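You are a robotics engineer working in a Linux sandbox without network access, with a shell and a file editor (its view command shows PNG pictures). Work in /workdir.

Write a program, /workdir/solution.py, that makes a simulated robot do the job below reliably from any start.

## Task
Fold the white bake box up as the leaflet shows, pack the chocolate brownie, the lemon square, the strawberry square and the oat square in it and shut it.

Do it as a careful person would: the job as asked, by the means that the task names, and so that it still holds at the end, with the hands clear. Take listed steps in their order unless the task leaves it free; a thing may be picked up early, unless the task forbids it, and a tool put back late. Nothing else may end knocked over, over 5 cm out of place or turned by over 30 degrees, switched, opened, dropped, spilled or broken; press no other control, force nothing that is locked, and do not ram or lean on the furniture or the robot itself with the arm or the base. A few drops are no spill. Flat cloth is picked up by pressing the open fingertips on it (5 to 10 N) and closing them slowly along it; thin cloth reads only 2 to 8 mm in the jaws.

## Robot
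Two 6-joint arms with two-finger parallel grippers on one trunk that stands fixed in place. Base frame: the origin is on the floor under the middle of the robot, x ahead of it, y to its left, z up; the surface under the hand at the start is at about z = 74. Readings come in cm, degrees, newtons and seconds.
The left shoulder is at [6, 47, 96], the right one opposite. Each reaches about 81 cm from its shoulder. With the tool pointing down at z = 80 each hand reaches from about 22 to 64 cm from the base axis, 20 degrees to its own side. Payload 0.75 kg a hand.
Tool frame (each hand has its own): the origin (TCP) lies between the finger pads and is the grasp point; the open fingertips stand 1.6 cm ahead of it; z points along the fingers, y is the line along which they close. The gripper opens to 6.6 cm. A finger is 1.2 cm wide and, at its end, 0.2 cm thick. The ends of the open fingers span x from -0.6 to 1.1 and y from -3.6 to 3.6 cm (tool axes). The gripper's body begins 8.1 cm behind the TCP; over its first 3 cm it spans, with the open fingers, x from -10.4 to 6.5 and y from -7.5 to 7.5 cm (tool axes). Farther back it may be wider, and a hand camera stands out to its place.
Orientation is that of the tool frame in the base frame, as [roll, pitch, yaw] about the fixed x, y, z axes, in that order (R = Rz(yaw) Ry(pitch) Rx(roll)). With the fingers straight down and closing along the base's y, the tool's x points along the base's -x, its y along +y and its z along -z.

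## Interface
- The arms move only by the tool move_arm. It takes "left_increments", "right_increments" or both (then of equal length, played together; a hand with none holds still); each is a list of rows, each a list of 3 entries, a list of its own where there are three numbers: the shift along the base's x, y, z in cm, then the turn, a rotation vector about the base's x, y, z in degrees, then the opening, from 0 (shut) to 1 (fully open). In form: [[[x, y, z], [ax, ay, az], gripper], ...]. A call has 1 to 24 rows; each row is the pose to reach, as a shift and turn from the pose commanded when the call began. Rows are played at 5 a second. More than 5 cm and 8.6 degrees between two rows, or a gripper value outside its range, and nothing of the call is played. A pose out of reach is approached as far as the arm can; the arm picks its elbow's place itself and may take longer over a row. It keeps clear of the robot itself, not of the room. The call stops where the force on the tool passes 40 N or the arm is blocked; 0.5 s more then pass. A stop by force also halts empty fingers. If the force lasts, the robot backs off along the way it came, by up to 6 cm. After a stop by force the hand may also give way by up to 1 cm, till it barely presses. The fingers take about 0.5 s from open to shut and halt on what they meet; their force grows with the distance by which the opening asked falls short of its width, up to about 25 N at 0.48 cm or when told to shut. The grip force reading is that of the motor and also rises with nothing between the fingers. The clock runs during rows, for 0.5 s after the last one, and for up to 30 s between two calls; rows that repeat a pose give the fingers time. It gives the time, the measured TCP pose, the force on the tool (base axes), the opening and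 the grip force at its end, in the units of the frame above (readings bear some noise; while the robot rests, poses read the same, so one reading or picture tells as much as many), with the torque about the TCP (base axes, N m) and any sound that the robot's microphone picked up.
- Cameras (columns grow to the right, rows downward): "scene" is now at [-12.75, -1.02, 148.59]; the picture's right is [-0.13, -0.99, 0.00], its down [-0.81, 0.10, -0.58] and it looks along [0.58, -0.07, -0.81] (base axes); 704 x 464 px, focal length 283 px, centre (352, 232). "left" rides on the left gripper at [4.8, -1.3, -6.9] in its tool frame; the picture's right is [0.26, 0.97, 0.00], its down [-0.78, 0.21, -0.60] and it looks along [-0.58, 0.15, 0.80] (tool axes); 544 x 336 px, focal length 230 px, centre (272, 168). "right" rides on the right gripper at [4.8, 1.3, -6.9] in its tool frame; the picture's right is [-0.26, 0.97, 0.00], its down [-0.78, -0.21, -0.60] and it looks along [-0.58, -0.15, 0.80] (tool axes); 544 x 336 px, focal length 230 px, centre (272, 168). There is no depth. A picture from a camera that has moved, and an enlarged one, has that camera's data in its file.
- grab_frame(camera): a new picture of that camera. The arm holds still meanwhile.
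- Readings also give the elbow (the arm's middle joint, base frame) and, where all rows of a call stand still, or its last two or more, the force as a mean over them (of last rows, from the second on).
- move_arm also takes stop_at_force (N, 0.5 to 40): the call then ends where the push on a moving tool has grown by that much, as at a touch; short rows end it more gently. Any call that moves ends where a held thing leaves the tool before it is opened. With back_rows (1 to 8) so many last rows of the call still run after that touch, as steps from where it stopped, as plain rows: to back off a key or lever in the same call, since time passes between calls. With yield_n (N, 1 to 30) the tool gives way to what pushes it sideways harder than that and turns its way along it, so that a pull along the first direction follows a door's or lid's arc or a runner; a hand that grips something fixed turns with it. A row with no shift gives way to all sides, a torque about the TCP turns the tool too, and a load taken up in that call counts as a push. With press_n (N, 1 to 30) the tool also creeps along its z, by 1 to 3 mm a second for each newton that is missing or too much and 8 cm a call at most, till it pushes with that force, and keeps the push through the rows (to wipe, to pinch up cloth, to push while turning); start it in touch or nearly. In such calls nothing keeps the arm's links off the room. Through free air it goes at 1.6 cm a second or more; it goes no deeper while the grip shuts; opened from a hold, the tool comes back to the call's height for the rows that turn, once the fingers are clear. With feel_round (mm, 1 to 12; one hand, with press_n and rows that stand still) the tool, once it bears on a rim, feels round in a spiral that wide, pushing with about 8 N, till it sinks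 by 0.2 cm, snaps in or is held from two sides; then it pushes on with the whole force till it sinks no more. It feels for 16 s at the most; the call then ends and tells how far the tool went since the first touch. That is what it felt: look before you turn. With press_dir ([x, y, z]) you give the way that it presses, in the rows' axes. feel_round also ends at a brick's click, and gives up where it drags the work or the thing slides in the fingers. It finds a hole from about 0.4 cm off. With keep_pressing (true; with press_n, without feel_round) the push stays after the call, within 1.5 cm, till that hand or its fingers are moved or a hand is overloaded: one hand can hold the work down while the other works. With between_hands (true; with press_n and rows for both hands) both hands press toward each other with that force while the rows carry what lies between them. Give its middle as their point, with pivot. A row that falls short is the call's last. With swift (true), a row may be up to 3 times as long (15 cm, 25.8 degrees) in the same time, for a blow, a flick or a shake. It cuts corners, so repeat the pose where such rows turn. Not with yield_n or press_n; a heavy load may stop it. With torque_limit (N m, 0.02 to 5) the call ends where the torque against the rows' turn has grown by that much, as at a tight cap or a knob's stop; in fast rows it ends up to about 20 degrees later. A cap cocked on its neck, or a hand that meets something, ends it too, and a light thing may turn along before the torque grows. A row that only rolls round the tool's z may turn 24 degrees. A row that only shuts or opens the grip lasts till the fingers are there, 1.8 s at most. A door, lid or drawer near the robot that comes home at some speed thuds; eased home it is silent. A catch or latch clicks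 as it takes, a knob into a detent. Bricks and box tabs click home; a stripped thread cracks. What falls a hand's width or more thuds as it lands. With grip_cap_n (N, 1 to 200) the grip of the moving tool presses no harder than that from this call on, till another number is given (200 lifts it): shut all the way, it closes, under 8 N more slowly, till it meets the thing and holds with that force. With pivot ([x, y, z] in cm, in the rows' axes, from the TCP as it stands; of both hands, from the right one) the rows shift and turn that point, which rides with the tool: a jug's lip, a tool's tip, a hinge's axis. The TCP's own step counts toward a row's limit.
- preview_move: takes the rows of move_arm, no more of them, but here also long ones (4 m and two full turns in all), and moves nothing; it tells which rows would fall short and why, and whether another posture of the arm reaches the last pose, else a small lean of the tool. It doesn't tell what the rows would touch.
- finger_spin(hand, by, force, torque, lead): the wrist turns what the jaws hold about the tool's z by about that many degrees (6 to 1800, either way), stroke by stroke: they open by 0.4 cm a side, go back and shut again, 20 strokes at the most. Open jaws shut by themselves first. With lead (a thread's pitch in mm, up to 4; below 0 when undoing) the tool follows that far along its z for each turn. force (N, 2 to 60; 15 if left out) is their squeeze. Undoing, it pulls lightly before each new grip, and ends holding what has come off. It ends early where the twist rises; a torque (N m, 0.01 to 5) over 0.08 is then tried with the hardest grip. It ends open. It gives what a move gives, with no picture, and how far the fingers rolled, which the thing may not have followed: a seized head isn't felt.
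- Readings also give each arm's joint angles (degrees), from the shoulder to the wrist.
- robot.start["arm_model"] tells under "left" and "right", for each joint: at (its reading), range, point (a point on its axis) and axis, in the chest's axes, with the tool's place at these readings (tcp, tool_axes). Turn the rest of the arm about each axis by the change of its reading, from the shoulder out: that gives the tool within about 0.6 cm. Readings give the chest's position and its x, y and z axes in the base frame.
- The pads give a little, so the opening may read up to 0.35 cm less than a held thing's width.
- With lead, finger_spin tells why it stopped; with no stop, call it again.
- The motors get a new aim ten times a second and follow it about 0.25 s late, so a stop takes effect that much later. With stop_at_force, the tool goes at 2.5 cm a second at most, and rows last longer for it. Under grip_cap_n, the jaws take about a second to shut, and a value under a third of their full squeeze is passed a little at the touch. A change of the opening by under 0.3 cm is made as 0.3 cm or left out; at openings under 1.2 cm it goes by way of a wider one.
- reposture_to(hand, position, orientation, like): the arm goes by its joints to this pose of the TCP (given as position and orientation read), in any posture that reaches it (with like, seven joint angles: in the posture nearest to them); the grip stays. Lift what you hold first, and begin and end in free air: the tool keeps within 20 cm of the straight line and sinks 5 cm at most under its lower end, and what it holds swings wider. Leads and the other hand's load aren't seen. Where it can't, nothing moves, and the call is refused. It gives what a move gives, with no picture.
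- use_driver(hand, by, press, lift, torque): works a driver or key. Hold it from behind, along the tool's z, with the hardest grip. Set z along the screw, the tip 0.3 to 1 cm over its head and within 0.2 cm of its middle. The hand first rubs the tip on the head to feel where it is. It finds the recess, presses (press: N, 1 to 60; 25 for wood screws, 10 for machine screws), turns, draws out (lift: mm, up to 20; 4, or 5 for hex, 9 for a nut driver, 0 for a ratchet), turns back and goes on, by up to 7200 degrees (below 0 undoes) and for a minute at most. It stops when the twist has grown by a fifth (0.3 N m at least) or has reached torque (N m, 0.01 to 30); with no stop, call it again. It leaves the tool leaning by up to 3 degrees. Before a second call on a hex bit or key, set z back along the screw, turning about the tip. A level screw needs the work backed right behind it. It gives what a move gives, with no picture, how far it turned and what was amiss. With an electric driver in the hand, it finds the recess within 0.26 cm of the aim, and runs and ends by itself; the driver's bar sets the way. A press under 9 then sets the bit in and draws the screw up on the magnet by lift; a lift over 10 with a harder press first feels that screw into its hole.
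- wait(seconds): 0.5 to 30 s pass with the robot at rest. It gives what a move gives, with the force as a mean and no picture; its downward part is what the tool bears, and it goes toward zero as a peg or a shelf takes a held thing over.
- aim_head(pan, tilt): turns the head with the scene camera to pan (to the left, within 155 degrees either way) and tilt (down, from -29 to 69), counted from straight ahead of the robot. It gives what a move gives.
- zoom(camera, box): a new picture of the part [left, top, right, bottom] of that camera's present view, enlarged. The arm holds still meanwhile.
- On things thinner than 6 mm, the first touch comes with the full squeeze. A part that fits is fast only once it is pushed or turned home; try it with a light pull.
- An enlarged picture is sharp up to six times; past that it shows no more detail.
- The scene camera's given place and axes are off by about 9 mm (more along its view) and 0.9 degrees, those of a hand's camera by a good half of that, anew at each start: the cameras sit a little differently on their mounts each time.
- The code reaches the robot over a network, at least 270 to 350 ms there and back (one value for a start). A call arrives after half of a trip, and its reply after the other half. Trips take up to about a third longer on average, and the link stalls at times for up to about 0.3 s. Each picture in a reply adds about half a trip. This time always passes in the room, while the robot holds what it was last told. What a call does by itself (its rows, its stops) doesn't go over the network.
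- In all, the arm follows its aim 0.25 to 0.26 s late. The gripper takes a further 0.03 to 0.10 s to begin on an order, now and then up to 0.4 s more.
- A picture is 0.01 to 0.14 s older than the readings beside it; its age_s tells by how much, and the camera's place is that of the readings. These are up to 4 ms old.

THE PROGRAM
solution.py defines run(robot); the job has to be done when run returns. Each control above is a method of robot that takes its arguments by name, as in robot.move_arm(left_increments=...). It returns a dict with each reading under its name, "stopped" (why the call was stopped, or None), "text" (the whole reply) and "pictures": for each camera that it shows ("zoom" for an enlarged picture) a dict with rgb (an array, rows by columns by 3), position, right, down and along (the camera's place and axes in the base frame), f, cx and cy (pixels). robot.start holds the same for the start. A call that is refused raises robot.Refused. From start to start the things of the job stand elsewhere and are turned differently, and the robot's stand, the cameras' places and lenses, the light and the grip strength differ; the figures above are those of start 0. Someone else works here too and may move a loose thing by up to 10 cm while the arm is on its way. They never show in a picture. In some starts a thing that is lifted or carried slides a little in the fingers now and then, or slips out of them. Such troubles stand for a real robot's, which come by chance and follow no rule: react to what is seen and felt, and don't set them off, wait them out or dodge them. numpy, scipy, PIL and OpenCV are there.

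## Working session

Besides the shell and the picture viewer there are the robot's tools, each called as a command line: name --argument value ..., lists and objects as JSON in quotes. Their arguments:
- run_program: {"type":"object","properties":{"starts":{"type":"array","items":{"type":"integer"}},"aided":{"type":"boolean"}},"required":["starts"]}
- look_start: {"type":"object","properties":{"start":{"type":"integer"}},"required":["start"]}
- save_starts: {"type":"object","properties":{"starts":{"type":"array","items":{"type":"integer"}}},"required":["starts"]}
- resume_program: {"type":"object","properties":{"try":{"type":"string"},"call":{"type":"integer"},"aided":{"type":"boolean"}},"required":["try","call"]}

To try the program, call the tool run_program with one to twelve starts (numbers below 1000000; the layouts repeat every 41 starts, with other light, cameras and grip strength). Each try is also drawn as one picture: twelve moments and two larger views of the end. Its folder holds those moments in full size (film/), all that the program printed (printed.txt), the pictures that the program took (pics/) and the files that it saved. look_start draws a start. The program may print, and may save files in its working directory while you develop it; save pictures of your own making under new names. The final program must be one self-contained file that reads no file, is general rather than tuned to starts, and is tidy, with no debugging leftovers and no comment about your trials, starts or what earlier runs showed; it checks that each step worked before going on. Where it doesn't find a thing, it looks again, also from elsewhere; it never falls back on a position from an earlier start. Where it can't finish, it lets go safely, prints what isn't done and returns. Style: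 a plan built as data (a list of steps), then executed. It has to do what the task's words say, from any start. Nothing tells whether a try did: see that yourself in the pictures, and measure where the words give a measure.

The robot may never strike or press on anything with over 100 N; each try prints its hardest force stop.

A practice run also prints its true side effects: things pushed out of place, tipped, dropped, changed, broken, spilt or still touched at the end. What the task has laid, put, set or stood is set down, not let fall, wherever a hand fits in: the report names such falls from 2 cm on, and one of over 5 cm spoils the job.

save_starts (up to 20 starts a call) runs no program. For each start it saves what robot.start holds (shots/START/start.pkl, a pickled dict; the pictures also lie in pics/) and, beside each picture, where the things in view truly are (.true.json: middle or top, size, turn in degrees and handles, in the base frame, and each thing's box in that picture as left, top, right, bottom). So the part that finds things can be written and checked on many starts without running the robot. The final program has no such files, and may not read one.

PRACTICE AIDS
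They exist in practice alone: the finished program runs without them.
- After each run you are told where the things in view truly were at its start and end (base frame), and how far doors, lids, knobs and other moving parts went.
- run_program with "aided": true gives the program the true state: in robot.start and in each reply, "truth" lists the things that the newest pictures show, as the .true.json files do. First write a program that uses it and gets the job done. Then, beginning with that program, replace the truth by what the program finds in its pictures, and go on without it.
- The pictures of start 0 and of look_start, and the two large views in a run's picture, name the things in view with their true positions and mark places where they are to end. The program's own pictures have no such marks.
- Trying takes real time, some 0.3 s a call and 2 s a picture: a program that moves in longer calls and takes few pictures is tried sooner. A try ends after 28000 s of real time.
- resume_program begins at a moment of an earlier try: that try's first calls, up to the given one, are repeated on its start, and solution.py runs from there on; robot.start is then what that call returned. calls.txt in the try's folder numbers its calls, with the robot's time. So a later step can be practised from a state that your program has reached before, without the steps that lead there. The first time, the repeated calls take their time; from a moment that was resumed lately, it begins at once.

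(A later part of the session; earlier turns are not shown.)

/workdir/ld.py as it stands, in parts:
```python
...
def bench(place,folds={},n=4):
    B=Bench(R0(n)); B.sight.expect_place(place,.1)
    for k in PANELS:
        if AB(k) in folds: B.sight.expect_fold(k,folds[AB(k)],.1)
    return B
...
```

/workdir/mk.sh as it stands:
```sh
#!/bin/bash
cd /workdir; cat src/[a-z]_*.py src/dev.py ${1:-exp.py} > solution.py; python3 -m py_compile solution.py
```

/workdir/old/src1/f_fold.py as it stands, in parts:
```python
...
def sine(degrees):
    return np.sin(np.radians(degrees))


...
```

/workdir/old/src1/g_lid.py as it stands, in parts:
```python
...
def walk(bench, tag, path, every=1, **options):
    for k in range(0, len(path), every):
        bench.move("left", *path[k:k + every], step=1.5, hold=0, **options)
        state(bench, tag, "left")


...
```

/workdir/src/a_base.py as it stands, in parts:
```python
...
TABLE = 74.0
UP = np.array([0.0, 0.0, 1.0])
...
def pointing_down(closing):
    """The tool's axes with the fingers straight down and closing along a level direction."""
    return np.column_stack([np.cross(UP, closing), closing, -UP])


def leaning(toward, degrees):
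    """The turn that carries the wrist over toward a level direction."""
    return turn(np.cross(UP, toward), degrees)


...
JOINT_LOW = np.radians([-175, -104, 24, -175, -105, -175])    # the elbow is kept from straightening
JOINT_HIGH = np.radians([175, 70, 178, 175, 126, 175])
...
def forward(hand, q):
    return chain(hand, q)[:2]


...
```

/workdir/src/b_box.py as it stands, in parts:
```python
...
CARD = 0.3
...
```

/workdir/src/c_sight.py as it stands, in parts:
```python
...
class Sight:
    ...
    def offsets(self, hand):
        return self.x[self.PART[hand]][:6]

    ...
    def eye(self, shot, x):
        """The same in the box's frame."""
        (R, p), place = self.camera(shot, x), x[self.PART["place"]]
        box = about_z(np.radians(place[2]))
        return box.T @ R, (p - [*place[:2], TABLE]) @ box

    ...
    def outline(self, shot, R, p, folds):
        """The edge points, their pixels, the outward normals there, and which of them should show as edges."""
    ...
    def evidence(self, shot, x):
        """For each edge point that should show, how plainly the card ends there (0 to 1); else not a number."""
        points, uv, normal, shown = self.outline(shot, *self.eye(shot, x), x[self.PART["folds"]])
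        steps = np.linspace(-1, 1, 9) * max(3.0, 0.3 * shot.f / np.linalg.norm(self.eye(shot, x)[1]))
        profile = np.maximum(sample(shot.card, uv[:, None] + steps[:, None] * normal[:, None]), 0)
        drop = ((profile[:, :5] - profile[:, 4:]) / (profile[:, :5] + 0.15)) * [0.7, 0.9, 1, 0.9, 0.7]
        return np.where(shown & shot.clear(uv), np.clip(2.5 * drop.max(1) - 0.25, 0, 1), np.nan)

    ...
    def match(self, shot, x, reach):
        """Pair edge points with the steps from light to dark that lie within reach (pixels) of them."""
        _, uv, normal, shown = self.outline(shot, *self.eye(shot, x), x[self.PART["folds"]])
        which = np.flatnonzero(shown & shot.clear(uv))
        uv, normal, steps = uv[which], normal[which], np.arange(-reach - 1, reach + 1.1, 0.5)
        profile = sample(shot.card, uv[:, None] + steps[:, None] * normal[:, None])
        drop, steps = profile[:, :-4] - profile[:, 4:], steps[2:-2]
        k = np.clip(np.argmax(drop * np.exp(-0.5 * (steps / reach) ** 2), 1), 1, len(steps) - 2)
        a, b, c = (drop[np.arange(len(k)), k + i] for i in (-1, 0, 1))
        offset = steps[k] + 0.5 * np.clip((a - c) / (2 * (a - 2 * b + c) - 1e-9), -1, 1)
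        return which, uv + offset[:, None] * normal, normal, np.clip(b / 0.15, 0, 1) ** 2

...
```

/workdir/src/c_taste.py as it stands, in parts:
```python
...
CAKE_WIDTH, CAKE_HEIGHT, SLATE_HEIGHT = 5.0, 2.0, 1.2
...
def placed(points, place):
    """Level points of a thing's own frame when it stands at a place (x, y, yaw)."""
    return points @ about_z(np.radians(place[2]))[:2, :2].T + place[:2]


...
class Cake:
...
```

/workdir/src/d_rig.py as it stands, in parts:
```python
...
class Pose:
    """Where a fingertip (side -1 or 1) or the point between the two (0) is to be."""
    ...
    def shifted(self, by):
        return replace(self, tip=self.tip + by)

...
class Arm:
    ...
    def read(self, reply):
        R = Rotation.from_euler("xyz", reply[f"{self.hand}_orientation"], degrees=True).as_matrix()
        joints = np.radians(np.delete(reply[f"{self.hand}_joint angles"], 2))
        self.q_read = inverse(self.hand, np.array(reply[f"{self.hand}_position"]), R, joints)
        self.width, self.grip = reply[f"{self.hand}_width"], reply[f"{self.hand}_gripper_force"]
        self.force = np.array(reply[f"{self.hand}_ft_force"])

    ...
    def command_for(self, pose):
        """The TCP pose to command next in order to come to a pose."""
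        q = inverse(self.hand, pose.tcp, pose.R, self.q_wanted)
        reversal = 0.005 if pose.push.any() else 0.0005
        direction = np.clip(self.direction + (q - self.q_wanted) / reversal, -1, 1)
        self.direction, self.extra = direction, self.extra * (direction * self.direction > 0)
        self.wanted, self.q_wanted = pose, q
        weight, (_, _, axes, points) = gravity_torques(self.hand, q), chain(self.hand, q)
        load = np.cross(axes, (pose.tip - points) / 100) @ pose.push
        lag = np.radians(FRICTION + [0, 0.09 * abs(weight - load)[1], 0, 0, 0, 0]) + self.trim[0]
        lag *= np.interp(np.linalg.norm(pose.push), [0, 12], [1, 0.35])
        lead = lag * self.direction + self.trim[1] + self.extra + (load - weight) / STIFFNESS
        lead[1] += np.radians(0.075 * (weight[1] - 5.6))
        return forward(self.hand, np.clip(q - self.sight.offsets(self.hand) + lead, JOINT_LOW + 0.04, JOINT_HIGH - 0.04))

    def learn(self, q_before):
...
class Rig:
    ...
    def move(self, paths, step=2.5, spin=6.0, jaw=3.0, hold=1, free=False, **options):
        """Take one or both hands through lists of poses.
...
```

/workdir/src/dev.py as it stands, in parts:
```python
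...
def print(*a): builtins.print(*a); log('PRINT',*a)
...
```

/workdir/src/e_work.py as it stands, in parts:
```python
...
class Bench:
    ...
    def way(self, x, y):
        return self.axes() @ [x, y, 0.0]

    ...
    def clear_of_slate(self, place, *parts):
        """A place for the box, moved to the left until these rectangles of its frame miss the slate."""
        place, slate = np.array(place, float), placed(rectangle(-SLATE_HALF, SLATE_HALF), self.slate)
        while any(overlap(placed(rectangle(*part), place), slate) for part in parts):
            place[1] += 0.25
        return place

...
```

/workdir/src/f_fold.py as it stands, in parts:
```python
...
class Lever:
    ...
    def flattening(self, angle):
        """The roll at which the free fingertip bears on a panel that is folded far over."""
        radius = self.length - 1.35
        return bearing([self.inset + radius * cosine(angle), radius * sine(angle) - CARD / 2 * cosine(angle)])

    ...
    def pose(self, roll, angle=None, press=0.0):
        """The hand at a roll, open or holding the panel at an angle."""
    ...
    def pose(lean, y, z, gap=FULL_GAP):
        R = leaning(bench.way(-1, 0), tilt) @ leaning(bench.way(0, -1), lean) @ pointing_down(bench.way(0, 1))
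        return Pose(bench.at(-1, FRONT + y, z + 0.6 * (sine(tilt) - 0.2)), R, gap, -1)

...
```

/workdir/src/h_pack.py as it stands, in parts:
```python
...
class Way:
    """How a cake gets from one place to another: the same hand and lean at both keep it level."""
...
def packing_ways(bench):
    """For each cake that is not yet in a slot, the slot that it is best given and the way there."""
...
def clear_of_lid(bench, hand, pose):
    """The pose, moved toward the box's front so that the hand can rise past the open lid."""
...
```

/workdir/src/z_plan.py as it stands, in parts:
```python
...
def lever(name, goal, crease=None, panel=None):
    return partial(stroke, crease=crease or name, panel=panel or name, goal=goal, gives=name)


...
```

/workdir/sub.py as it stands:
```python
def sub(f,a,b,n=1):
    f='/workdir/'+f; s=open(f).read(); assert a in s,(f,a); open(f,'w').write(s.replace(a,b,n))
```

```bash
cd /workdir; cat src/f_fold.py
```

```text
# --------------------------------------------------------------------------
# Levering panels up from the table
# --------------------------------------------------------------------------

@dataclass
class Lever:
    """One finger stands on the box a little inside a crease; the other bears on the panel beyond it.

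    While the hand rolls over the standing finger, the panel's edge clings to the other one's pad.
    Once the panel stands steeply enough to the pad, it slides, and closing the fingers folds it on.
    A flat panel needs so hard a pinch that the standing finger may slip as far as the crease.
    """
    middle: np.ndarray    # of the crease
    out: np.ndarray
    length: float
    start: float
    inset: float
    side: int             # which finger stands
    skew: float           # how far the hand leans along the crease, to keep its wrist bent
    SLIDES = 55

    def clinging(self, roll):
        rise = sine(self.start) + self.inset / self.length * sine(roll)
        return max(self.start, roll + np.degrees(np.arcsin(min(sine(self.SLIDES + 1), rise))))

    def farthest(self, roll):
        if self.clinging(roll) - roll < self.SLIDES:
            return self.clinging(roll)
        return roll + np.degrees(np.arccos(max(-1.0, (0.45 - self.inset * cosine(roll)) / self.length)))

    def flattening(self, angle):
        """The roll at which the free fingertip bears on a panel that is folded far over."""
        radius = self.length - 1.35
        return bearing([self.inset + radius * cosine(angle), radius * sine(angle) - CARD / 2 * cosine(angle)])

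    def width(self, roll, angle):
        """The opening that holds the panel at an angle."""
        if angle - roll < 90:
            return self.inset * cosine(roll) + self.length * cosine(angle - roll) + CARD / 2 * sine(angle - roll)
        return (self.inset * sine(angle) + CARD / 2) / sine(angle - roll)

    def pose(self, roll, angle=None, press=0.0):
        """The hand at a roll, open or holding the panel at an angle."""
        raised = CARD / 2 + 0.2 * sine(max(roll, 0)) + 0.6 * sine(abs(self.skew)) * cosine(roll)
        R = leaning(-self.out, roll) @ turn(self.out, self.skew) @ pointing_down(-self.side * self.out)
        pose = Pose(self.middle - self.out * self.inset + UP * raised, R, side=self.side, push=-press * UP)
        if angle is None:
            return pose
        width = min(FULL_GAP, self.width(roll, angle))
        squeeze = 1.3 + self.inset * (self.start < 12)
        return pose.but(width=width, gap=width - squeeze * (angle - roll < self.SLIDES))


def chord(bench, crease, panel):
    """The length and the angle of the line from a crease to the far edge of its own or a farther panel."""
    near, far = PANELS[crease], PANELS[panel]
    line = bench.within(bench.on(panel, far.crease + far.out * far.length)[0]) - near.crease - UP * CARD / 2
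    return np.hypot(line @ near.out, line[2]), bearing([line @ near.out, line[2]])


def lever_for(bench, crease, panel):
    """The way to lever a panel about a crease that best suits the left arm."""
    (length, start), near = chord(bench, crease, panel), PANELS[crease]
    inset = min(4.6, FULL_GAP - 0.45 - length * (max(cosine(start), 0) + 0.04 * sine(start)))
    levers = [Lever(bench.at(*near.crease[:2], CARD / 2), bench.way(*near.out[:2]), length, max(start, 0), inset,
                    side, skew) for skew in (0, -5, 5, -10, 10, -14, 14) for side in (-1, 1)]

    def merit(lever):
        poses = [lever.pose(roll) for roll in range(0, 41, 8)]
        return min(6, slack("left", *poses[:3 if start < 4 else 6])), -abs(lever.skew), slack("left", *poses)

    return max(levers, key=merit)


def widest_roll(bench, lever, crease, goal):
    """How far the hand can roll before its pad leaves the edge, its reach ends or the gripper meets the box."""
    for roll in range(42, 14, -2):
        poses = [lever.pose(0), lever.pose(roll / 2), lever.pose(roll, min(goal, lever.farthest(roll)))]
        on_pad = lever.length * sine(lever.SLIDES) - lever.inset * sine(roll)
        if on_pad > 0.8 and slack("left", *poses) > 3 and bench.clearance("left", poses[-1], [crease]) > 0.3:
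            break
    return roll


def take_stand(bench, lever, roll, force):
    """Set the standing finger down, and move the lever's pivot to where it has landed."""
    stand, wide = lever.pose(roll), lever.out * min(1.2, max(lever.inset, 1.0))
    bench.move("left", stand.shifted(UP * 7 + wide), stand.shifted(UP * 2 + wide), stand.shifted(UP * 1.4),
               stand.shifted(UP * 0.8), step=2, hold=2)
    bench.home_in("left", 0.25)
    bench.move("left", stand.shifted(UP * 0.1), lever.pose(roll, press=force), step=0.9, hold=2)
    miss = (bench.arms["left"].now(lever.side).tip - stand.tip) * [1, 1, 0]
    lever.inset -= miss @ lever.out
    lever.middle = lever.middle + miss - lever.out * (miss @ lever.out)


def flatten(bench, lever, roll, start, goal):
    """Fold a panel on until it lies nearly flat between the fingertips, and let it come back."""
    def roll_at(angle):
        return min(roll, np.interp(angle, [start, 135], [roll, lever.flattening(135)]), lever.flattening(max(angle, 135)))

    path = [lever.pose(roll_at(angle), angle, 32) for angle in np.linspace(start, goal, 10)]
    bench.move("left", *path, spin=4, jaw=0.5, hold=2, grip_cap_n=14)
    bench.move("left", *[pose.but(push=-15 * UP) for pose in path[::-2]], spin=6, jaw=0.9, hold=0)


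def leave_stand(bench, lever):
    """Open and roll back slowly, since a panel that snaps back loses its crease."""
    arm = bench.arms["left"]
    with suppress(Trouble):
        roll = np.degrees(np.arcsin(arm.now().R[:, 2] @ lever.out))
        eased = lever.pose(roll, press=9).but(gap=arm.width + 0.3)
        bench.move("left", eased, eased, lever.pose(0.7 * roll, press=9), lever.pose(2, press=6), jaw=0.45, hold=0)
    bench.move("left", lever.pose(2).shifted(UP * 0.8), lever.pose(0).shifted(UP * 7))


def stroke(bench, _, crease, panel, goal, gives):
    """Lever a panel about a crease toward an angle. Of the two creases on the way, the one named last gives."""
    arm, lever = bench.arms["left"], lever_for(bench, crease, panel)
    bench.approach("left", lever.pose(0).shifted(UP * 7))
    bench.expect_folding(gives, min(goal, lever.farthest(42)), PANELS_ON[panel])
    widest, first = widest_roll(bench, lever, crease, goal), min(0.0, 0.15 * lever.start - 3)
    force = np.interp(lever.start, [10, 45], [26, 19])

    def press():
        return np.clip(-arm.wanted.push[2] + 0.7 * (force - arm.force[2]), force - 6, force + 14)

    take_stand(bench, lever, first, force + 3)
    with suppress(Trouble):
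        bench.move("left", lever.pose(first, lever.start, press()), jaw=0.4, hold=4, grip_cap_n=13)
        for roll in np.linspace(0, widest, 5)[1:]:
            angle = min(goal, lever.clinging(roll))
            bench.move("left", lever.pose(roll, angle, press()), spin=3, jaw=0.3, hold=0,
                       grip_cap_n=np.interp(lever.start, [3, 7], [18, 9]))
            if lever.start < 12 and arm.grip < 2:
                break
        if goal > 150 and lever.inset > lever.length + 0.2 and angle > 80:
            flatten(bench, lever, roll, angle, goal)
        else:
            last = min(goal, lever.farthest(roll), roll + 108)
            while angle + 1 < last and arm.width < lever.width(roll, angle) + 0.35:
                angle = min(angle + 20, last)
                bench.move("left", lever.pose(roll, angle, press() + 6), jaw=0.35, hold=2, grip_cap_n=14)
    leave_stand(bench, lever)


def square_up(bench, _, name):
    """Pinch a side wall upright, with the inner finger standing on the floor."""
    lever = replace(lever_for(bench, name, name), inset=3.5)
    stand = lever.pose(0, press=12)
    bench.approach("left", lever.pose(0).shifted(UP * 7))
    bench.sight.doubt([name], 3.5)
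    take_stand(bench, lever, 0, 12)
    bench.move("left", stand.but(gap=3.3), jaw=0.5, hold=3, grip_cap_n=8)
    bench.move("left", stand, lever.pose(0).shifted(UP * 0.8), lever.pose(0).shifted(UP * 7), jaw=0.6)


# --------------------------------------------------------------------------
# Pushing the sides and the ears round their creases
# --------------------------------------------------------------------------

def holding_pose(bench, hand, spot, others):
    """How a hand best presses both fingertips on a flat spot while the other goes through some poses."""
    def merit(pose):
        return min(slack(hand, pose) / 3, bench.clearance(hand, pose), 3 * bench.headroom(hand, pose) - 2, 4,
                   *(hands_apart({hand: pose, other(hand): working}) for working in others))

    return max((Pose(spot + UP * (CARD + 0.6 * sine(lean)), leaning(toward, lean) @ pointing_down(s * np.cross(UP, toward)))
                for lean in (15, 25, 35, 42) for toward in map(heading, SIDE[hand] * np.arange(60, 151, 15))
                for s in (-1, 1)), key=merit)


def sweep_poses(bench, name, angles):
    """The shut fingers, upright, as they push a side wall through these angles."""
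    panel, poses = PANELS[name], []
    middle, out = bench.at(*panel.crease[:2], CARD / 2), bench.way(*panel.out[:2])
    for angle in angles:
        top = panel.length * sine(angle)
        z = top - 1.1 * sine(max(90, angle))
        at_face = (z * cosine(angle) + CARD / 2) / sine(angle)
        at_edge = panel.length * cosine(angle) + CARD / 2 * sine(angle) + 0.38 * (top - z)
        poses.append(Pose(middle + out * (max(at_face, at_edge) + 0.2) + UP * z, pointing_down(bench.way(-1, 0)), 0.0))
    return poses


def sweep(bench, attempt, name):
    """Push a side wall far over the floor, so that it springs back to upright."""
    start, out = bench.sight.fold(name), bench.way(*PANELS[name].out[:2])
    goal, force = 142, 24 + 4 * min(attempt, 3)
    poses = sweep_poses(bench, name, [start, *np.linspace(start + 15, goal, 9)])
    low = min(1.4, poses[0].tip[2] - TABLE - 0.7) * (start < 65)
    before = poses[0].shifted(out * (0.9 + 0.5 * low) - UP * low).but(R=leaning(-out, 9) @ poses[0].R)
    bench.approach("left", before.shifted(UP * 3))
    bench.expect_folding(name, goal + 15, PANELS_ON[name])
    bench.move("left", before, hold=2)
    bench.home_in("left", 0.3)
    with suppress(Trouble):
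        bench.move("left", *poses[1:])
        bench.move("left", poses[-1].but(push=-force * UP), hold=12)
    back = sweep_poses(bench, name, np.linspace(goal - 7, 70, 6))
    bench.move("left", *back, back[-1].shifted(out * 0.5 + UP * 4))


def touching(bench, name, spot, folds, R, side):
    """A finger (or both, shut: side 0) as it bears on a panel's outer face, its tip over a spot of the panel."""
    point, axes = bench.on(name, [*spot, 0], folds)
    local = finger_edges(side) @ R.T @ axes
    over = PANELS[name].beyond(local + [*spot, 0]) <= 0
    return Pose(point - axes[:, 2] * (local[over, 2].max() + CARD / 2), R, FULL_GAP * abs(side), side)


def ear_poses(bench, name, angles, pinch):
    """A finger takes an ear round its crease.

    At first that is the outer finger, low down, where it hardly bends the side wall. To pinch, it is the
    inner one, and the outer one backs the side wall up.
    """
    panel = PANELS[name]
    sign, wall = int(np.sign(panel.crease[0])), min(bench.sight.fold(panel.parent), 84)
    inward, poses = bench.way(-sign, 0), []
    for angle in angles:
        radius = np.interp(angle, [0, 90], [3.8, 3.2 if pinch else 2.4])
        spot = (sign * (10.4 if pinch else 9.4), panel.crease[1] + panel.out[1] * radius)
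        folds = {name: angle, panel.parent: wall}
        pose = touching(bench, name, spot, folds, pointing_down(sign * inward), sign if pinch else -sign)
        if pinch:
            behind = bench.on(panel.parent, [sign * 13, panel.crease[1], -CARD / 2], folds)[0]
            pose.gap = min(FULL_GAP, (pose.tip - behind) @ inward + np.interp(angle, [70, 95, 115], [1.5, 0.6, 0]))
        poses.append(pose)
    return poses


def fold_ear(bench, _, name, goal):
    start = bench.sight.fold(name)
    pinch = start > 35
    goal = goal if pinch else 105
    poses = ear_poses(bench, name, np.linspace(start, goal, 11), pinch)
    before = poses[0].shifted(-1.3 * bench.on(name, PANELS[name].crease)[1][:, 2] * [1, 1, 0])
    clear = UP * 5 + bench.way(*np.sign(PANELS[name].crease[:2]) * [3, -2.5]) * (not pinch)
    bench.approach("left", before.shifted(clear))
    bench.expect_folding(name, goal, [PANELS[name].parent])
    bench.move("left", before, step=1.5, hold=2)
    bench.home_in("left", 0.3)
    with suppress(Trouble):
        bench.move("left", *poses, jaw=0.6, hold=2, grip_cap_n=15)
    back = ear_poses(bench, name, np.linspace(goal, springs_back_to(goal) - 15, 5), pinch)
    bench.move("left", *back, back[-1].shifted(clear), jaw=0.8)


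def hold_inner_wall(bench):
    """The right hand holds the flat inner wall down, out of the way of the work on the sides and ears."""
    working = sweep_poses(bench, "right side", [60, 160])
    with bench.supposing(bench.sight.place, {"left side": 82, "right side": 82}):
        for name in ("left front ear", "right front ear"):
            working += ear_poses(bench, name, [0, 45, 90, 110], False) + ear_poses(bench, name, [55, 90], True)
        pose = holding_pose(bench, "right", bench.at(0, -16.3), working)
    bench.hold_down("right", pose, 19)


def place_for_sides(bench):
    return bench.clear_of_slate((max(38.5, bench.near_edge + 14.5), 25, 0), ((-13.5, -20), (13.5, 0)))


def place_for_inner_wall(bench):
    return bench.clear_of_slate(place_for_sides(bench), ((-3, -23), (3, 0)))


def place_for_wings(bench):
    return bench.clear_of_slate((max(39.5, bench.near_edge + 13.5), 15, 0), ((-9, -10), (9, 0)))


# --------------------------------------------------------------------------
# Rolling the front wall over the ears
# --------------------------------------------------------------------------

FRONT = PANELS["front wall"].crease[1]
LATCHED = {"front wall": 89, "wall top": 83, "inner wall": 97}
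SPRUNG = {"front wall": 53, "wall top": 18, "inner wall": 84}


def roll_poses(bench, tilt):
    """The right hand's outer finger raises the front wall, then its inner one takes the inner wall round."""
    def pose(lean, y, z, gap=FULL_GAP):
        R = leaning(bench.way(-1, 0), tilt) @ leaning(bench.way(0, -1), lean) @ pointing_down(bench.way(0, 1))
        return Pose(bench.at(-1, FRONT + y, z + 0.6 * (sine(tilt) - 0.2)), R, gap, -1)

    def raising(angle, clear):
        out = CARD / 2 + clear
        return pose(30, -4 * cosine(angle) - out * sine(angle), CARD / 2 + 4 * sine(angle) - out * cosine(angle))

    def rolling(top, inner, lean):
        folds = {"front wall": 91, "wall top": top, "inner wall": inner}
        _, y, z = bench.within(bench.on("inner wall", PANELS["inner wall"].crease - [0, 3.7, CARD / 2], folds)[0])
        gap = (y - FRONT + 0.05) / cosine(lean)
        return pose(lean, -0.05, z - gap * sine(lean), gap)

    start = min(bench.sight.fold("front wall"), 80)
    stages = [(6, 81, 30), (7, 97, 28), (9, 112, 24), (12, 125, 20), (18, 133, 15), (28, 135, 8), (50, 122, 2)]
    return [raising(start - 3, 1.2), *[raising(a, 0.2 * cosine(a)) for a in np.linspace(start, 91, 6)],
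            pose(30, -0.15, 5.0), pose(30, -0.15, 5.0, 4.3), *[rolling(*stage) for stage in stages]]


def rolling_tilt(bench):
    """How well the right arm can roll the wall, and how far it best tilts toward the robot for that."""
    return max((bench.ease("right", *roll_poses(bench, tilt)[::2], roll_poses(bench, tilt)[-1]) - tilt / 100, tilt)
               for tilt in (12, 20, 28, 34))


@cache
def place_for_rolling(bench):
    def merit(place):
        with bench.supposing(place):
            return rolling_tilt(bench)[0] - abs(place[0] - 35) / 50 - abs(place[2]) / 100

    return max((bench.clear_of_slate((max(x, bench.near_edge + 6.5), 14.5, yaw), ((-9, -9.6), (9, 0)), ((-5, -13.5), (2, 0)))
                for x in (31, 33, 35) for yaw in (0, 10, 20)), key=merit)


def pressing_pose(bench, spot):
    """How the left hand best sets its shut fingertips on a spot beside the right one."""
    def merit(pose):
        return min(slack("left", pose) / 3, *(hands_apart({"left": way, "right": bench.arms["right"].wanted})
                                              for way in (pose, pose.backed(5))))

    return max((Pose(spot, leaning(heading(toward), lean) @ pointing_down(heading(closing)), 0.0)
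                for lean in (20, 30, 40) for toward in range(30, 121, 15) for closing in range(0, 360, 45)), key=merit)


def let_go_of_front(bench, pose):
    wide = pose.but(gap=FULL_GAP).shifted(bench.way(0, -2) + UP * 2)
    bench.move("right", pose, wide, wide.shifted(bench.way(0, -2) + UP * 5), step=1, jaw=0.6)


def press_tabs_home(bench):
    """The right hand keeps the two walls lightly together; both hands push down until the tabs click."""
    right, clicks = bench.arms["right"], bench.rig.clicks
    clamp = right.wanted.shifted(UP * (right.now(-1).tip - right.wanted.tip)[2]).but(push=-4 * UP)
    bench.move("right", clamp)
    bench.withdraw("left")
    presser = pressing_pose(bench, bench.at(6, FRONT + 0.45, 5.5))
    bench.travel("left", presser.backed(12))
    bench.move("left", presser.backed(2).shifted(UP * 0.7), presser.shifted(UP * 0.8), hold=2)
    bench.home_in("left")
    bench.move("left", presser.shifted(-UP * 0.2).but(push=-8 * UP), hold=3)
    with suppress(Trouble):
        for force in (14, 20, 26, 31, 35, 38, 41):
            clamp = clamp.shifted(-UP * 0.2).but(push=-8 * UP)
            bench.move("right", clamp, hold=3, grip_cap_n=6)
            bench.move("left", presser.shifted(-UP * 0.3).but(push=-force * UP), hold=3)
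            if bench.rig.clicks > clicks + 1 or bench.arms["left"].force[2] > 35:
                break
    loose = clamp.but(gap=1.6, width=None, push=np.zeros(3)).shifted(bench.way(0, -0.3))
    bench.move("right", loose, hold=3)
    bench.move("left", presser.shifted(UP), presser.backed(8), hold=2)
    let_go_of_front(bench, loose)
    return bench.rig.clicks > clicks


def roll_front(bench, _):
    right, poses = bench.arms["right"], roll_poses(bench, rolling_tilt(bench)[1])
    bench.hold_down("left", holding_pose(bench, "left", bench.at(0, 1), poses[:1] + poses[6:]), 16)
    bench.approach("right", poses[0].shifted(UP * 6 + bench.way(0, -2)))
    for name, angle in SPRUNG.items():
        bench.sight.expect_fold(name, angle, 13)
    bench.move("right", poses[0], hold=2)
    bench.home_in("right", 0.25)
    with suppress(Trouble):
        for part in (poses[1:8], *([pose] for pose in poses[8:])):
            bench.move("right", *part, step=0.6, jaw=0.4, spin=3, hold=2, grip_cap_n=15)
        bench.move("right", poses[-1].but(gap=0, width=0.9), hold=5, grip_cap_n=200)
    if right.adrift or right.width > 1.6:
        let_go_of_front(bench, right.now(-1))
    elif press_tabs_home(bench):
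        for name, angle in LATCHED.items():
            bench.sight.expect_fold(name, angle, 13 if name == "front wall" else 1)
    bench.withdraw("left")
    for name in PANELS:
        if "side" in name or "front ear" in name:
            bench.sight.expect_fold(name, 87.5, 2.5)
```

```bash
cd /workdir; cat src/h_pack.py; awk 'length>120{print FILENAME": "FNR": "length}' src/[a-z]_*.py; python3 -m pyflakes --version
```

```text
# --------------------------------------------------------------------------
# Packing
# --------------------------------------------------------------------------

SLOTS = [(3.1, 3.3), (-3.1, 3.3), (3.1, -2.9), (-3.1, -2.9)]
LEANS = [s * lean for lean in (1, 12, 20, 26, 31, 36, 41) for s in (-1, 1)]
CAKE_GRIP, LOOSE = 3.3, CAKE_WIDTH + 0.5


@dataclass(order=True)
class Way:
    """How a cake gets from one place to another: the same hand and lean at both keep it level."""
    merit: float
    hand: str
    lean: float
    closing_there: float
    closing_here: float


def cake_grip(middle, closing, lean, gap=FULL_GAP):
    """The fingers on two sides of a cake, leaning about the line along which they close."""
    R = turn(heading(closing), lean) @ pointing_down(heading(closing))
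    return Pose(middle + 0.8 * R[:, 2] * [1, 1, 0] + UP * (0.45 + 0.6 * sine(abs(lean)) - CAKE_HEIGHT / 2), R, gap)


def grips(bench, cake, gap, neighbours):
    """For each hand and lean, how well the hand gets at a cake in a place, and along which bearing best."""
    def merit(hand, pose):
        over = pose.shifted(UP * 7)
        ease = bench.ease(hand, pose, over)
        if ease < 0:
            return ease
        return min(ease, 2 * bench.clearance(hand, pose, fingers=True), 0.7 * bench.clearance(hand, over),
                   *(0.5 + 2 * neighbour.gap_to(finger_points(pose)).min() for neighbour in neighbours))

    return {(hand, lean): max((merit(hand, cake_grip(cake.middle, cake.yaw + k, lean, gap)), cake.yaw + k)
                              for k in range(0, 360, 90)) for hand in SIDE for lean in LEANS}


def best_way(there, here):
    return max(Way(min(there[key][0], here[key][0]) - abs(key[1]) / 300, *key, there[key][1], here[key][1]) for key in there)


def in_slot(bench, slot):
    return Cake(bench.at(*slot, CARD + CAKE_HEIGHT / 2), bench.sight.place[2])


def in_tray(bench, cake):
    return outside(cake.outline(), bench.sight.place, 8.3).max() < 0


def cakes_packed(bench):
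    return sum(in_tray(bench, cake) for cake in bench.cakes.values())


def packing_ways(bench):
    """For each cake that is not yet in a slot, the slot that it is best given and the way there."""
    slots, loose = [in_slot(bench, slot) for slot in SLOTS], []
    for cake in bench.cakes.values():
        taken = [slot for slot in slots if outside(cake.outline(), slot.place, CAKE_WIDTH / 2).max() < 0.8]
        slots = [slot for slot in slots if slot not in taken]
        loose += [] if taken else [cake]
    taking = [grips(bench, cake, FULL_GAP, bench.beside(cake)) for cake in loose]
    laying = [grips(bench, slot, LOOSE, [cake for cake in bench.cakes.values() if cake not in loose]) for slot in slots]
    ways = [[best_way(there, here) for here in laying] for there in taking]
    order = max(permutations(range(len(slots)), len(loose)),
                key=lambda order: sum(np.sqrt(max(row[k].merit, 0)) for row, k in zip(ways, order)))
    return [(cake, slots[k], row[k]) for cake, row, k in zip(loose, ways, order)]


def relays(bench, cake, slot):
    """The ways to free spots on the slate from which a cake can get to its slot, best first."""
    there, here, options = grips(bench, cake, FULL_GAP, bench.beside(cake)), grips(bench, slot, LOOSE, []), []
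    for along in range(-12, 13, 3):
        spot = Cake(np.array([*placed(np.array([0, along]), bench.slate), TABLE + SLATE_HEIGHT + CAKE_HEIGHT / 2]), bench.slate[2])
        if all(np.linalg.norm(spot.middle - other.middle) > 7 for other in bench.cakes.values()):
            between = grips(bench, spot, FULL_GAP, bench.beside(cake))
            way = best_way(there, between)
            options.append((cake, spot, replace(way, merit=min(way.merit, best_way(between, here).merit))))
    return sorted((option for option in options if option[2].merit > 0), key=lambda option: option[2], reverse=True)


@cache
def place_for_packing(bench):
    def merit(place):
        with bench.supposing(place, {"back wall": 38, "lid": 50}):
            ease = shutting_ease(bench)
            return ease if ease < 0.2 else min(ease, 0.6) + sum(np.sqrt(max(way.merit, 0)) for _, _, way in packing_ways(bench))

    return max((bench.clear_of_slate((max(x, bench.near_edge + 8.5), y, 0), ((-9, -10.5), (9, 0)))
                for x in (31, 35, 39) for y in (4, 8)), key=merit)


def squeezing(pose):
    """The same pose with the jaws told to shut: on a cake, they then keep to the capped force."""
    return pose.but(gap=0.0, width=CAKE_WIDTH - 0.6)


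def holds_cake(bench, hand):
    return CAKE_WIDTH - 1.6 < bench.arms[hand].width < CAKE_WIDTH + 0.2


def take_cake(bench, cake, way):
    """Look at a cake from above and again from close by, grip it lightly and lift it."""
    hand = way.hand

    def see_cake():
        seen = fit_cake(bench.sight, bench.rig.shot(hand), bench.white[hand], cake.middle, 2.4)
        if seen.fit < FAINT_FIT or np.linalg.norm(seen.middle - cake.middle) > 1.8:
            raise Trouble("a cake is not where it was")
        return seen

    bench.travel(hand, cake_grip(cake.middle, way.closing_there, way.lean).shifted(UP * 7))
    seen = see_cake()
    for _ in range(3):
        pose = cake_grip(seen.middle, way.closing_there + (seen.yaw - way.closing_there + 45) % 90 - 45, way.lean)
        bench.move(hand, pose.shifted(UP * 2.4), hold=2)
        bench.home_in(hand)
        aimed, seen = seen, see_cake()
        if np.linalg.norm(seen.middle - aimed.middle) < 0.5:
            break
    else:
        raise Trouble("a cake is not seen clearly")
    bench.move(hand, pose, step=1.2, hold=2)
    bench.home_in(hand, 0.25)
    bench.move(hand, pose.but(gap=LOOSE + 0.2), hold=0)
    bench.move(hand, squeezing(pose), hold=4, grip_cap_n=CAKE_GRIP)
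    if not holds_cake(bench, hand):
        raise Trouble("the grip missed a cake")
    higher = UP * (bench.arms[hand].now().tip - pose.tip)[2]
    bench.move(hand, squeezing(pose).shifted(UP * 1.5), step=1)
    return pose.but(gap=LOOSE), higher


def carry(bench, hand, goal):
    """Take a cake low over the other cakes and the box's walls, turning early or late as suits the arm."""
    start, under = bench.arms[hand].wanted, goal.tip[2] - bench.base_height(goal.tip)

    def raised(pose):
        return pose.above(under + np.interp(outside(pose.tip, bench.sight.place, 8.8), [8, 13], [7.2, 4.6]))

    bench.move(hand, raised(start), step=2, hold=2)
    bench.rig.settle(hand)
    bench.home_in(hand, 0.4)
    turns = bench.by_joints(hand, raised(start), raised(goal))
    paths = [[raised(pose.but(tip=start.tip + (goal.tip - start.tip) * share))
              for pose, share in zip(turns, np.linspace(0, 1, len(turns)) ** pace)] for pace in (1, 0.4, 2.5)]
    bench.move(hand, *max(paths, key=lambda path: min(5, slack(hand, *path))), step=2.5, hold=2)


def clear_of_lid(bench, hand, pose):
    """The pose, moved toward the box's front so that the hand can rise past the open lid."""
    def merit(moved):
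        rising = [moved.shifted(UP * height) for height in (0, 5, 10, 15)]
        return min(4, slack(hand, *rising), *(bench.clearance(hand, each, fingers=True) for each in rising))

    return max((pose.shifted(bench.way(0, -shift)) for shift in range(0, 11, 2)), key=merit)


def lay_cake(bench, hand, pose):
    """Carry a cake to a place and set it down."""
    held = squeezing(pose).shifted(UP * 0.2)
    carry(bench, hand, held)
    if bench.base_height(pose.tip) == CARD:
        bench.confirm()
    bench.home_in(hand, 0.3)
    if not holds_cake(bench, hand):
        raise Trouble("a cake has slipped out")
    bench.move(hand, held.shifted(UP * 2.3), step=1.5, hold=2)
    bench.home_in(hand)
    bench.move(hand, held, step=0.8, hold=2)
    bench.home_in(hand)
    bench.move(hand, held.but(gap=pose.gap), hold=3)
    bench.move(hand, pose.shifted(UP * 2), pose.shifted(UP * 6), clear_of_lid(bench, hand, pose.shifted(UP * 7)), step=2)


def pack_cake(bench, _):
    """Move the first cake that has a way to a free slot there, or else move one nearer on the slate."""
    ways = packing_ways(bench)
    free = [(cake, slot, way) for cake, slot, way in ways
            if all(other.gap_to(slot.outline()).min() > 0.2 for other in bench.beside(cake))]
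    moves = [move for move in free if move[2].merit > 0] \
        or [move for cake, slot, _ in free for move in relays(bench, cake, slot)]
    if not moves:
        raise Trouble("no hand can take a cake to the box")
    cake, goal, way = moves[0]
    taken, higher = take_cake(bench, cake, way)
    try:
        lay_cake(bench, way.hand, cake_grip(goal.middle + higher, way.closing_here, way.lean, LOOSE))
        cake.middle = goal.middle
    except Trouble:
        if holds_cake(bench, way.hand):
            lay_cake(bench, way.hand, taken.shifted(higher))
        raise
src/d_rig.py: 93: 121
src/f_fold.py: 102: 122
src/f_fold.py: 170: 124
src/f_fold.py: 317: 125
src/h_pack.py: 43: 125
src/h_pack.py: 77: 131
src/h_pack.py: 90: 128
src/h_pack.py: 176: 121
python3.13: No module named pyflakes
```

```bash
cd /workdir; cat > e.py <<'EOF'
from sub import sub
sub('src/d_rig.py','''        return forward(self.hand, np.clip(q - self.sight.offsets(self.hand) + lead, JOINT_LOW + 0.04, JOINT_HIGH - 0.04))
''','''        command = q - self.sight.offsets(self.hand) + lead
        return forward(self.hand, np.clip(command, JOINT_LOW + 0.04, JOINT_HIGH - 0.04))
''')
sub('src/f_fold.py','''        return min(roll, np.interp(angle, [start, 135], [roll, lever.flattening(135)]), lever.flattening(max(angle, 135)))
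''','''        easing = np.interp(angle, [start, 135], [roll, lever.flattening(135)])
        return min(roll, easing, lever.flattening(max(angle, 135)))
''')
sub('src/f_fold.py','''    return max((Pose(spot + UP * (CARD + 0.6 * sine(lean)), leaning(toward, lean) @ pointing_down(s * np.cross(UP, toward)))
''','''    return max((Pose(spot + UP * (CARD + 0.6 * sine(lean)),
                     leaning(toward, lean) @ pointing_down(s * np.cross(UP, toward)))
''')
sub('src/f_fold.py','''    return max((bench.clear_of_slate((max(x, bench.near_edge + 6.5), 14.5, yaw), ((-9, -9.6), (9, 0)), ((-5, -13.5), (2, 0)))
''','''    parts = ((-9, -9.6), (9, 0)), ((-5, -13.5), (2, 0))
    return max((bench.clear_of_slate((max(x, bench.near_edge + 6.5), 14.5, yaw), *parts)
''')
sub('src/h_pack.py','''    return max(Way(min(there[key][0], here[key][0]) - abs(key[1]) / 300, *key, there[key][1], here[key][1]) for key in there)
''','''    return max(Way(min(there[key][0], here[key][0]) - abs(key[1]) / 300, *key, there[key][1], here[key][1])
               for key in there)
''')
sub('src/h_pack.py','''        spot = Cake(np.array([*placed(np.array([0, along]), bench.slate), TABLE + SLATE_HEIGHT + CAKE_HEIGHT / 2]), bench.slate[2])
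''','''        middle = [*placed(np.array([0, along]), bench.slate), TABLE + SLATE_HEIGHT + CAKE_HEIGHT / 2]
        spot = Cake(np.array(middle), bench.slate[2])
''')
sub('src/h_pack.py','''            return ease if ease < 0.2 else min(ease, 0.6) + sum(np.sqrt(max(way.merit, 0)) for _, _, way in packing_ways(bench))
''','''            if ease < 0.2:
                return ease
            return min(ease, 0.6) + sum(np.sqrt(max(way.merit, 0)) for _, _, way in packing_ways(bench))
''')
sub('src/h_pack.py','''    bench.move(hand, pose.shifted(UP * 2), pose.shifted(UP * 6), clear_of_lid(bench, hand, pose.shifted(UP * 7)), step=2)
''','''    out = clear_of_lid(bench, hand, pose.shifted(UP * 7))
    bench.move(hand, pose.shifted(UP * 2), pose.shifted(UP * 6), out, step=2)
''')
EOF
python3 e.py; awk 'length>120{print FILENAME": "FNR": "length}' src/[a-z]_*.py; ./mk.sh
cat src/[a-z]_*.py > /tmp/fin.py; python3 - <<'EOF'
import ast,re
s=open('/tmp/fin.py').read(); t=ast.parse(s)
names=set()
for n in ast.walk(t):
    if isinstance(n,(ast.FunctionDef,ast.ClassDef)): names.add(n.name)
for n in t.body:
    if isinstance(n,ast.Assign):
        for x in ast.walk(n):
            if isinstance(x,ast.Name) and isinstance(x.ctx,ast.Store): names.add(x.id)
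    if isinstance(n,(ast.Import,ast.ImportFrom)):
        for a in n.names: names.add(a.asname or a.name)
print([n for n in names if len(re.findall(r'\b%s\b'%n,s))<2])
# unused locals / params
for f in ast.walk(t):
    if isinstance(f,ast.FunctionDef):
        st={x.id for x in ast.walk(f) if isinstance(x,ast.Name) and isinstance(x.ctx,ast.Store)}|{a.arg for a in f.args.args}
        ld={x.id for x in ast.walk(f) if isinstance(x,ast.Name) and isinstance(x.ctx,ast.Load)}
        u=st-ld-{'_','self'}
        if u: print(f.name,u)
attrs={x.attr for x in ast.walk(t) if isinstance(x,ast.Attribute) and isinstance(x.ctx,ast.Store)}-{x.attr for x in ast.walk(t) if isinstance(x,ast.Attribute) and isinstance(x.ctx,ast.Load)}
print(attrs, len(s.splitlines()))
EOF
timeout 500 python3 mock.py 3 | tail -1 | cut -c1-200
```

```text
['__post_init__', 'run']
evidence {'points'}
set() 2294
3 44,27,0 44,30,0 36,16,10 43,17,0 38,18,0 | sL26:0.31 sL26:0.31 sL26:0.31 sL26:0.31 sL26:0.31 sL26:0.31 sL26:0.31 sL26:0.31 sL26:0.31 sL26:0.31 sL26:0.31 sL26:0.31 sL26:0.31 sL26:0.31 | 10 left box -
```

```bash
cd /workdir; cat > e.py <<'EOF'
from sub import sub
sub('src/c_sight.py','''        points, uv, normal, shown = self.outline(shot, *self.eye(shot, x), x[self.PART["folds"]])
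        steps = np.linspace(-1, 1, 9)''','''        _, uv, normal, shown = self.outline(shot, *self.eye(shot, x), x[self.PART["folds"]])
        steps = np.linspace(-1, 1, 9)''')
EOF
python3 e.py; ./mk.sh; cp solution.py old/sol_101.py; wc -c exp.py; python3 -c "import solution"
```

```text
0 exp.py
```

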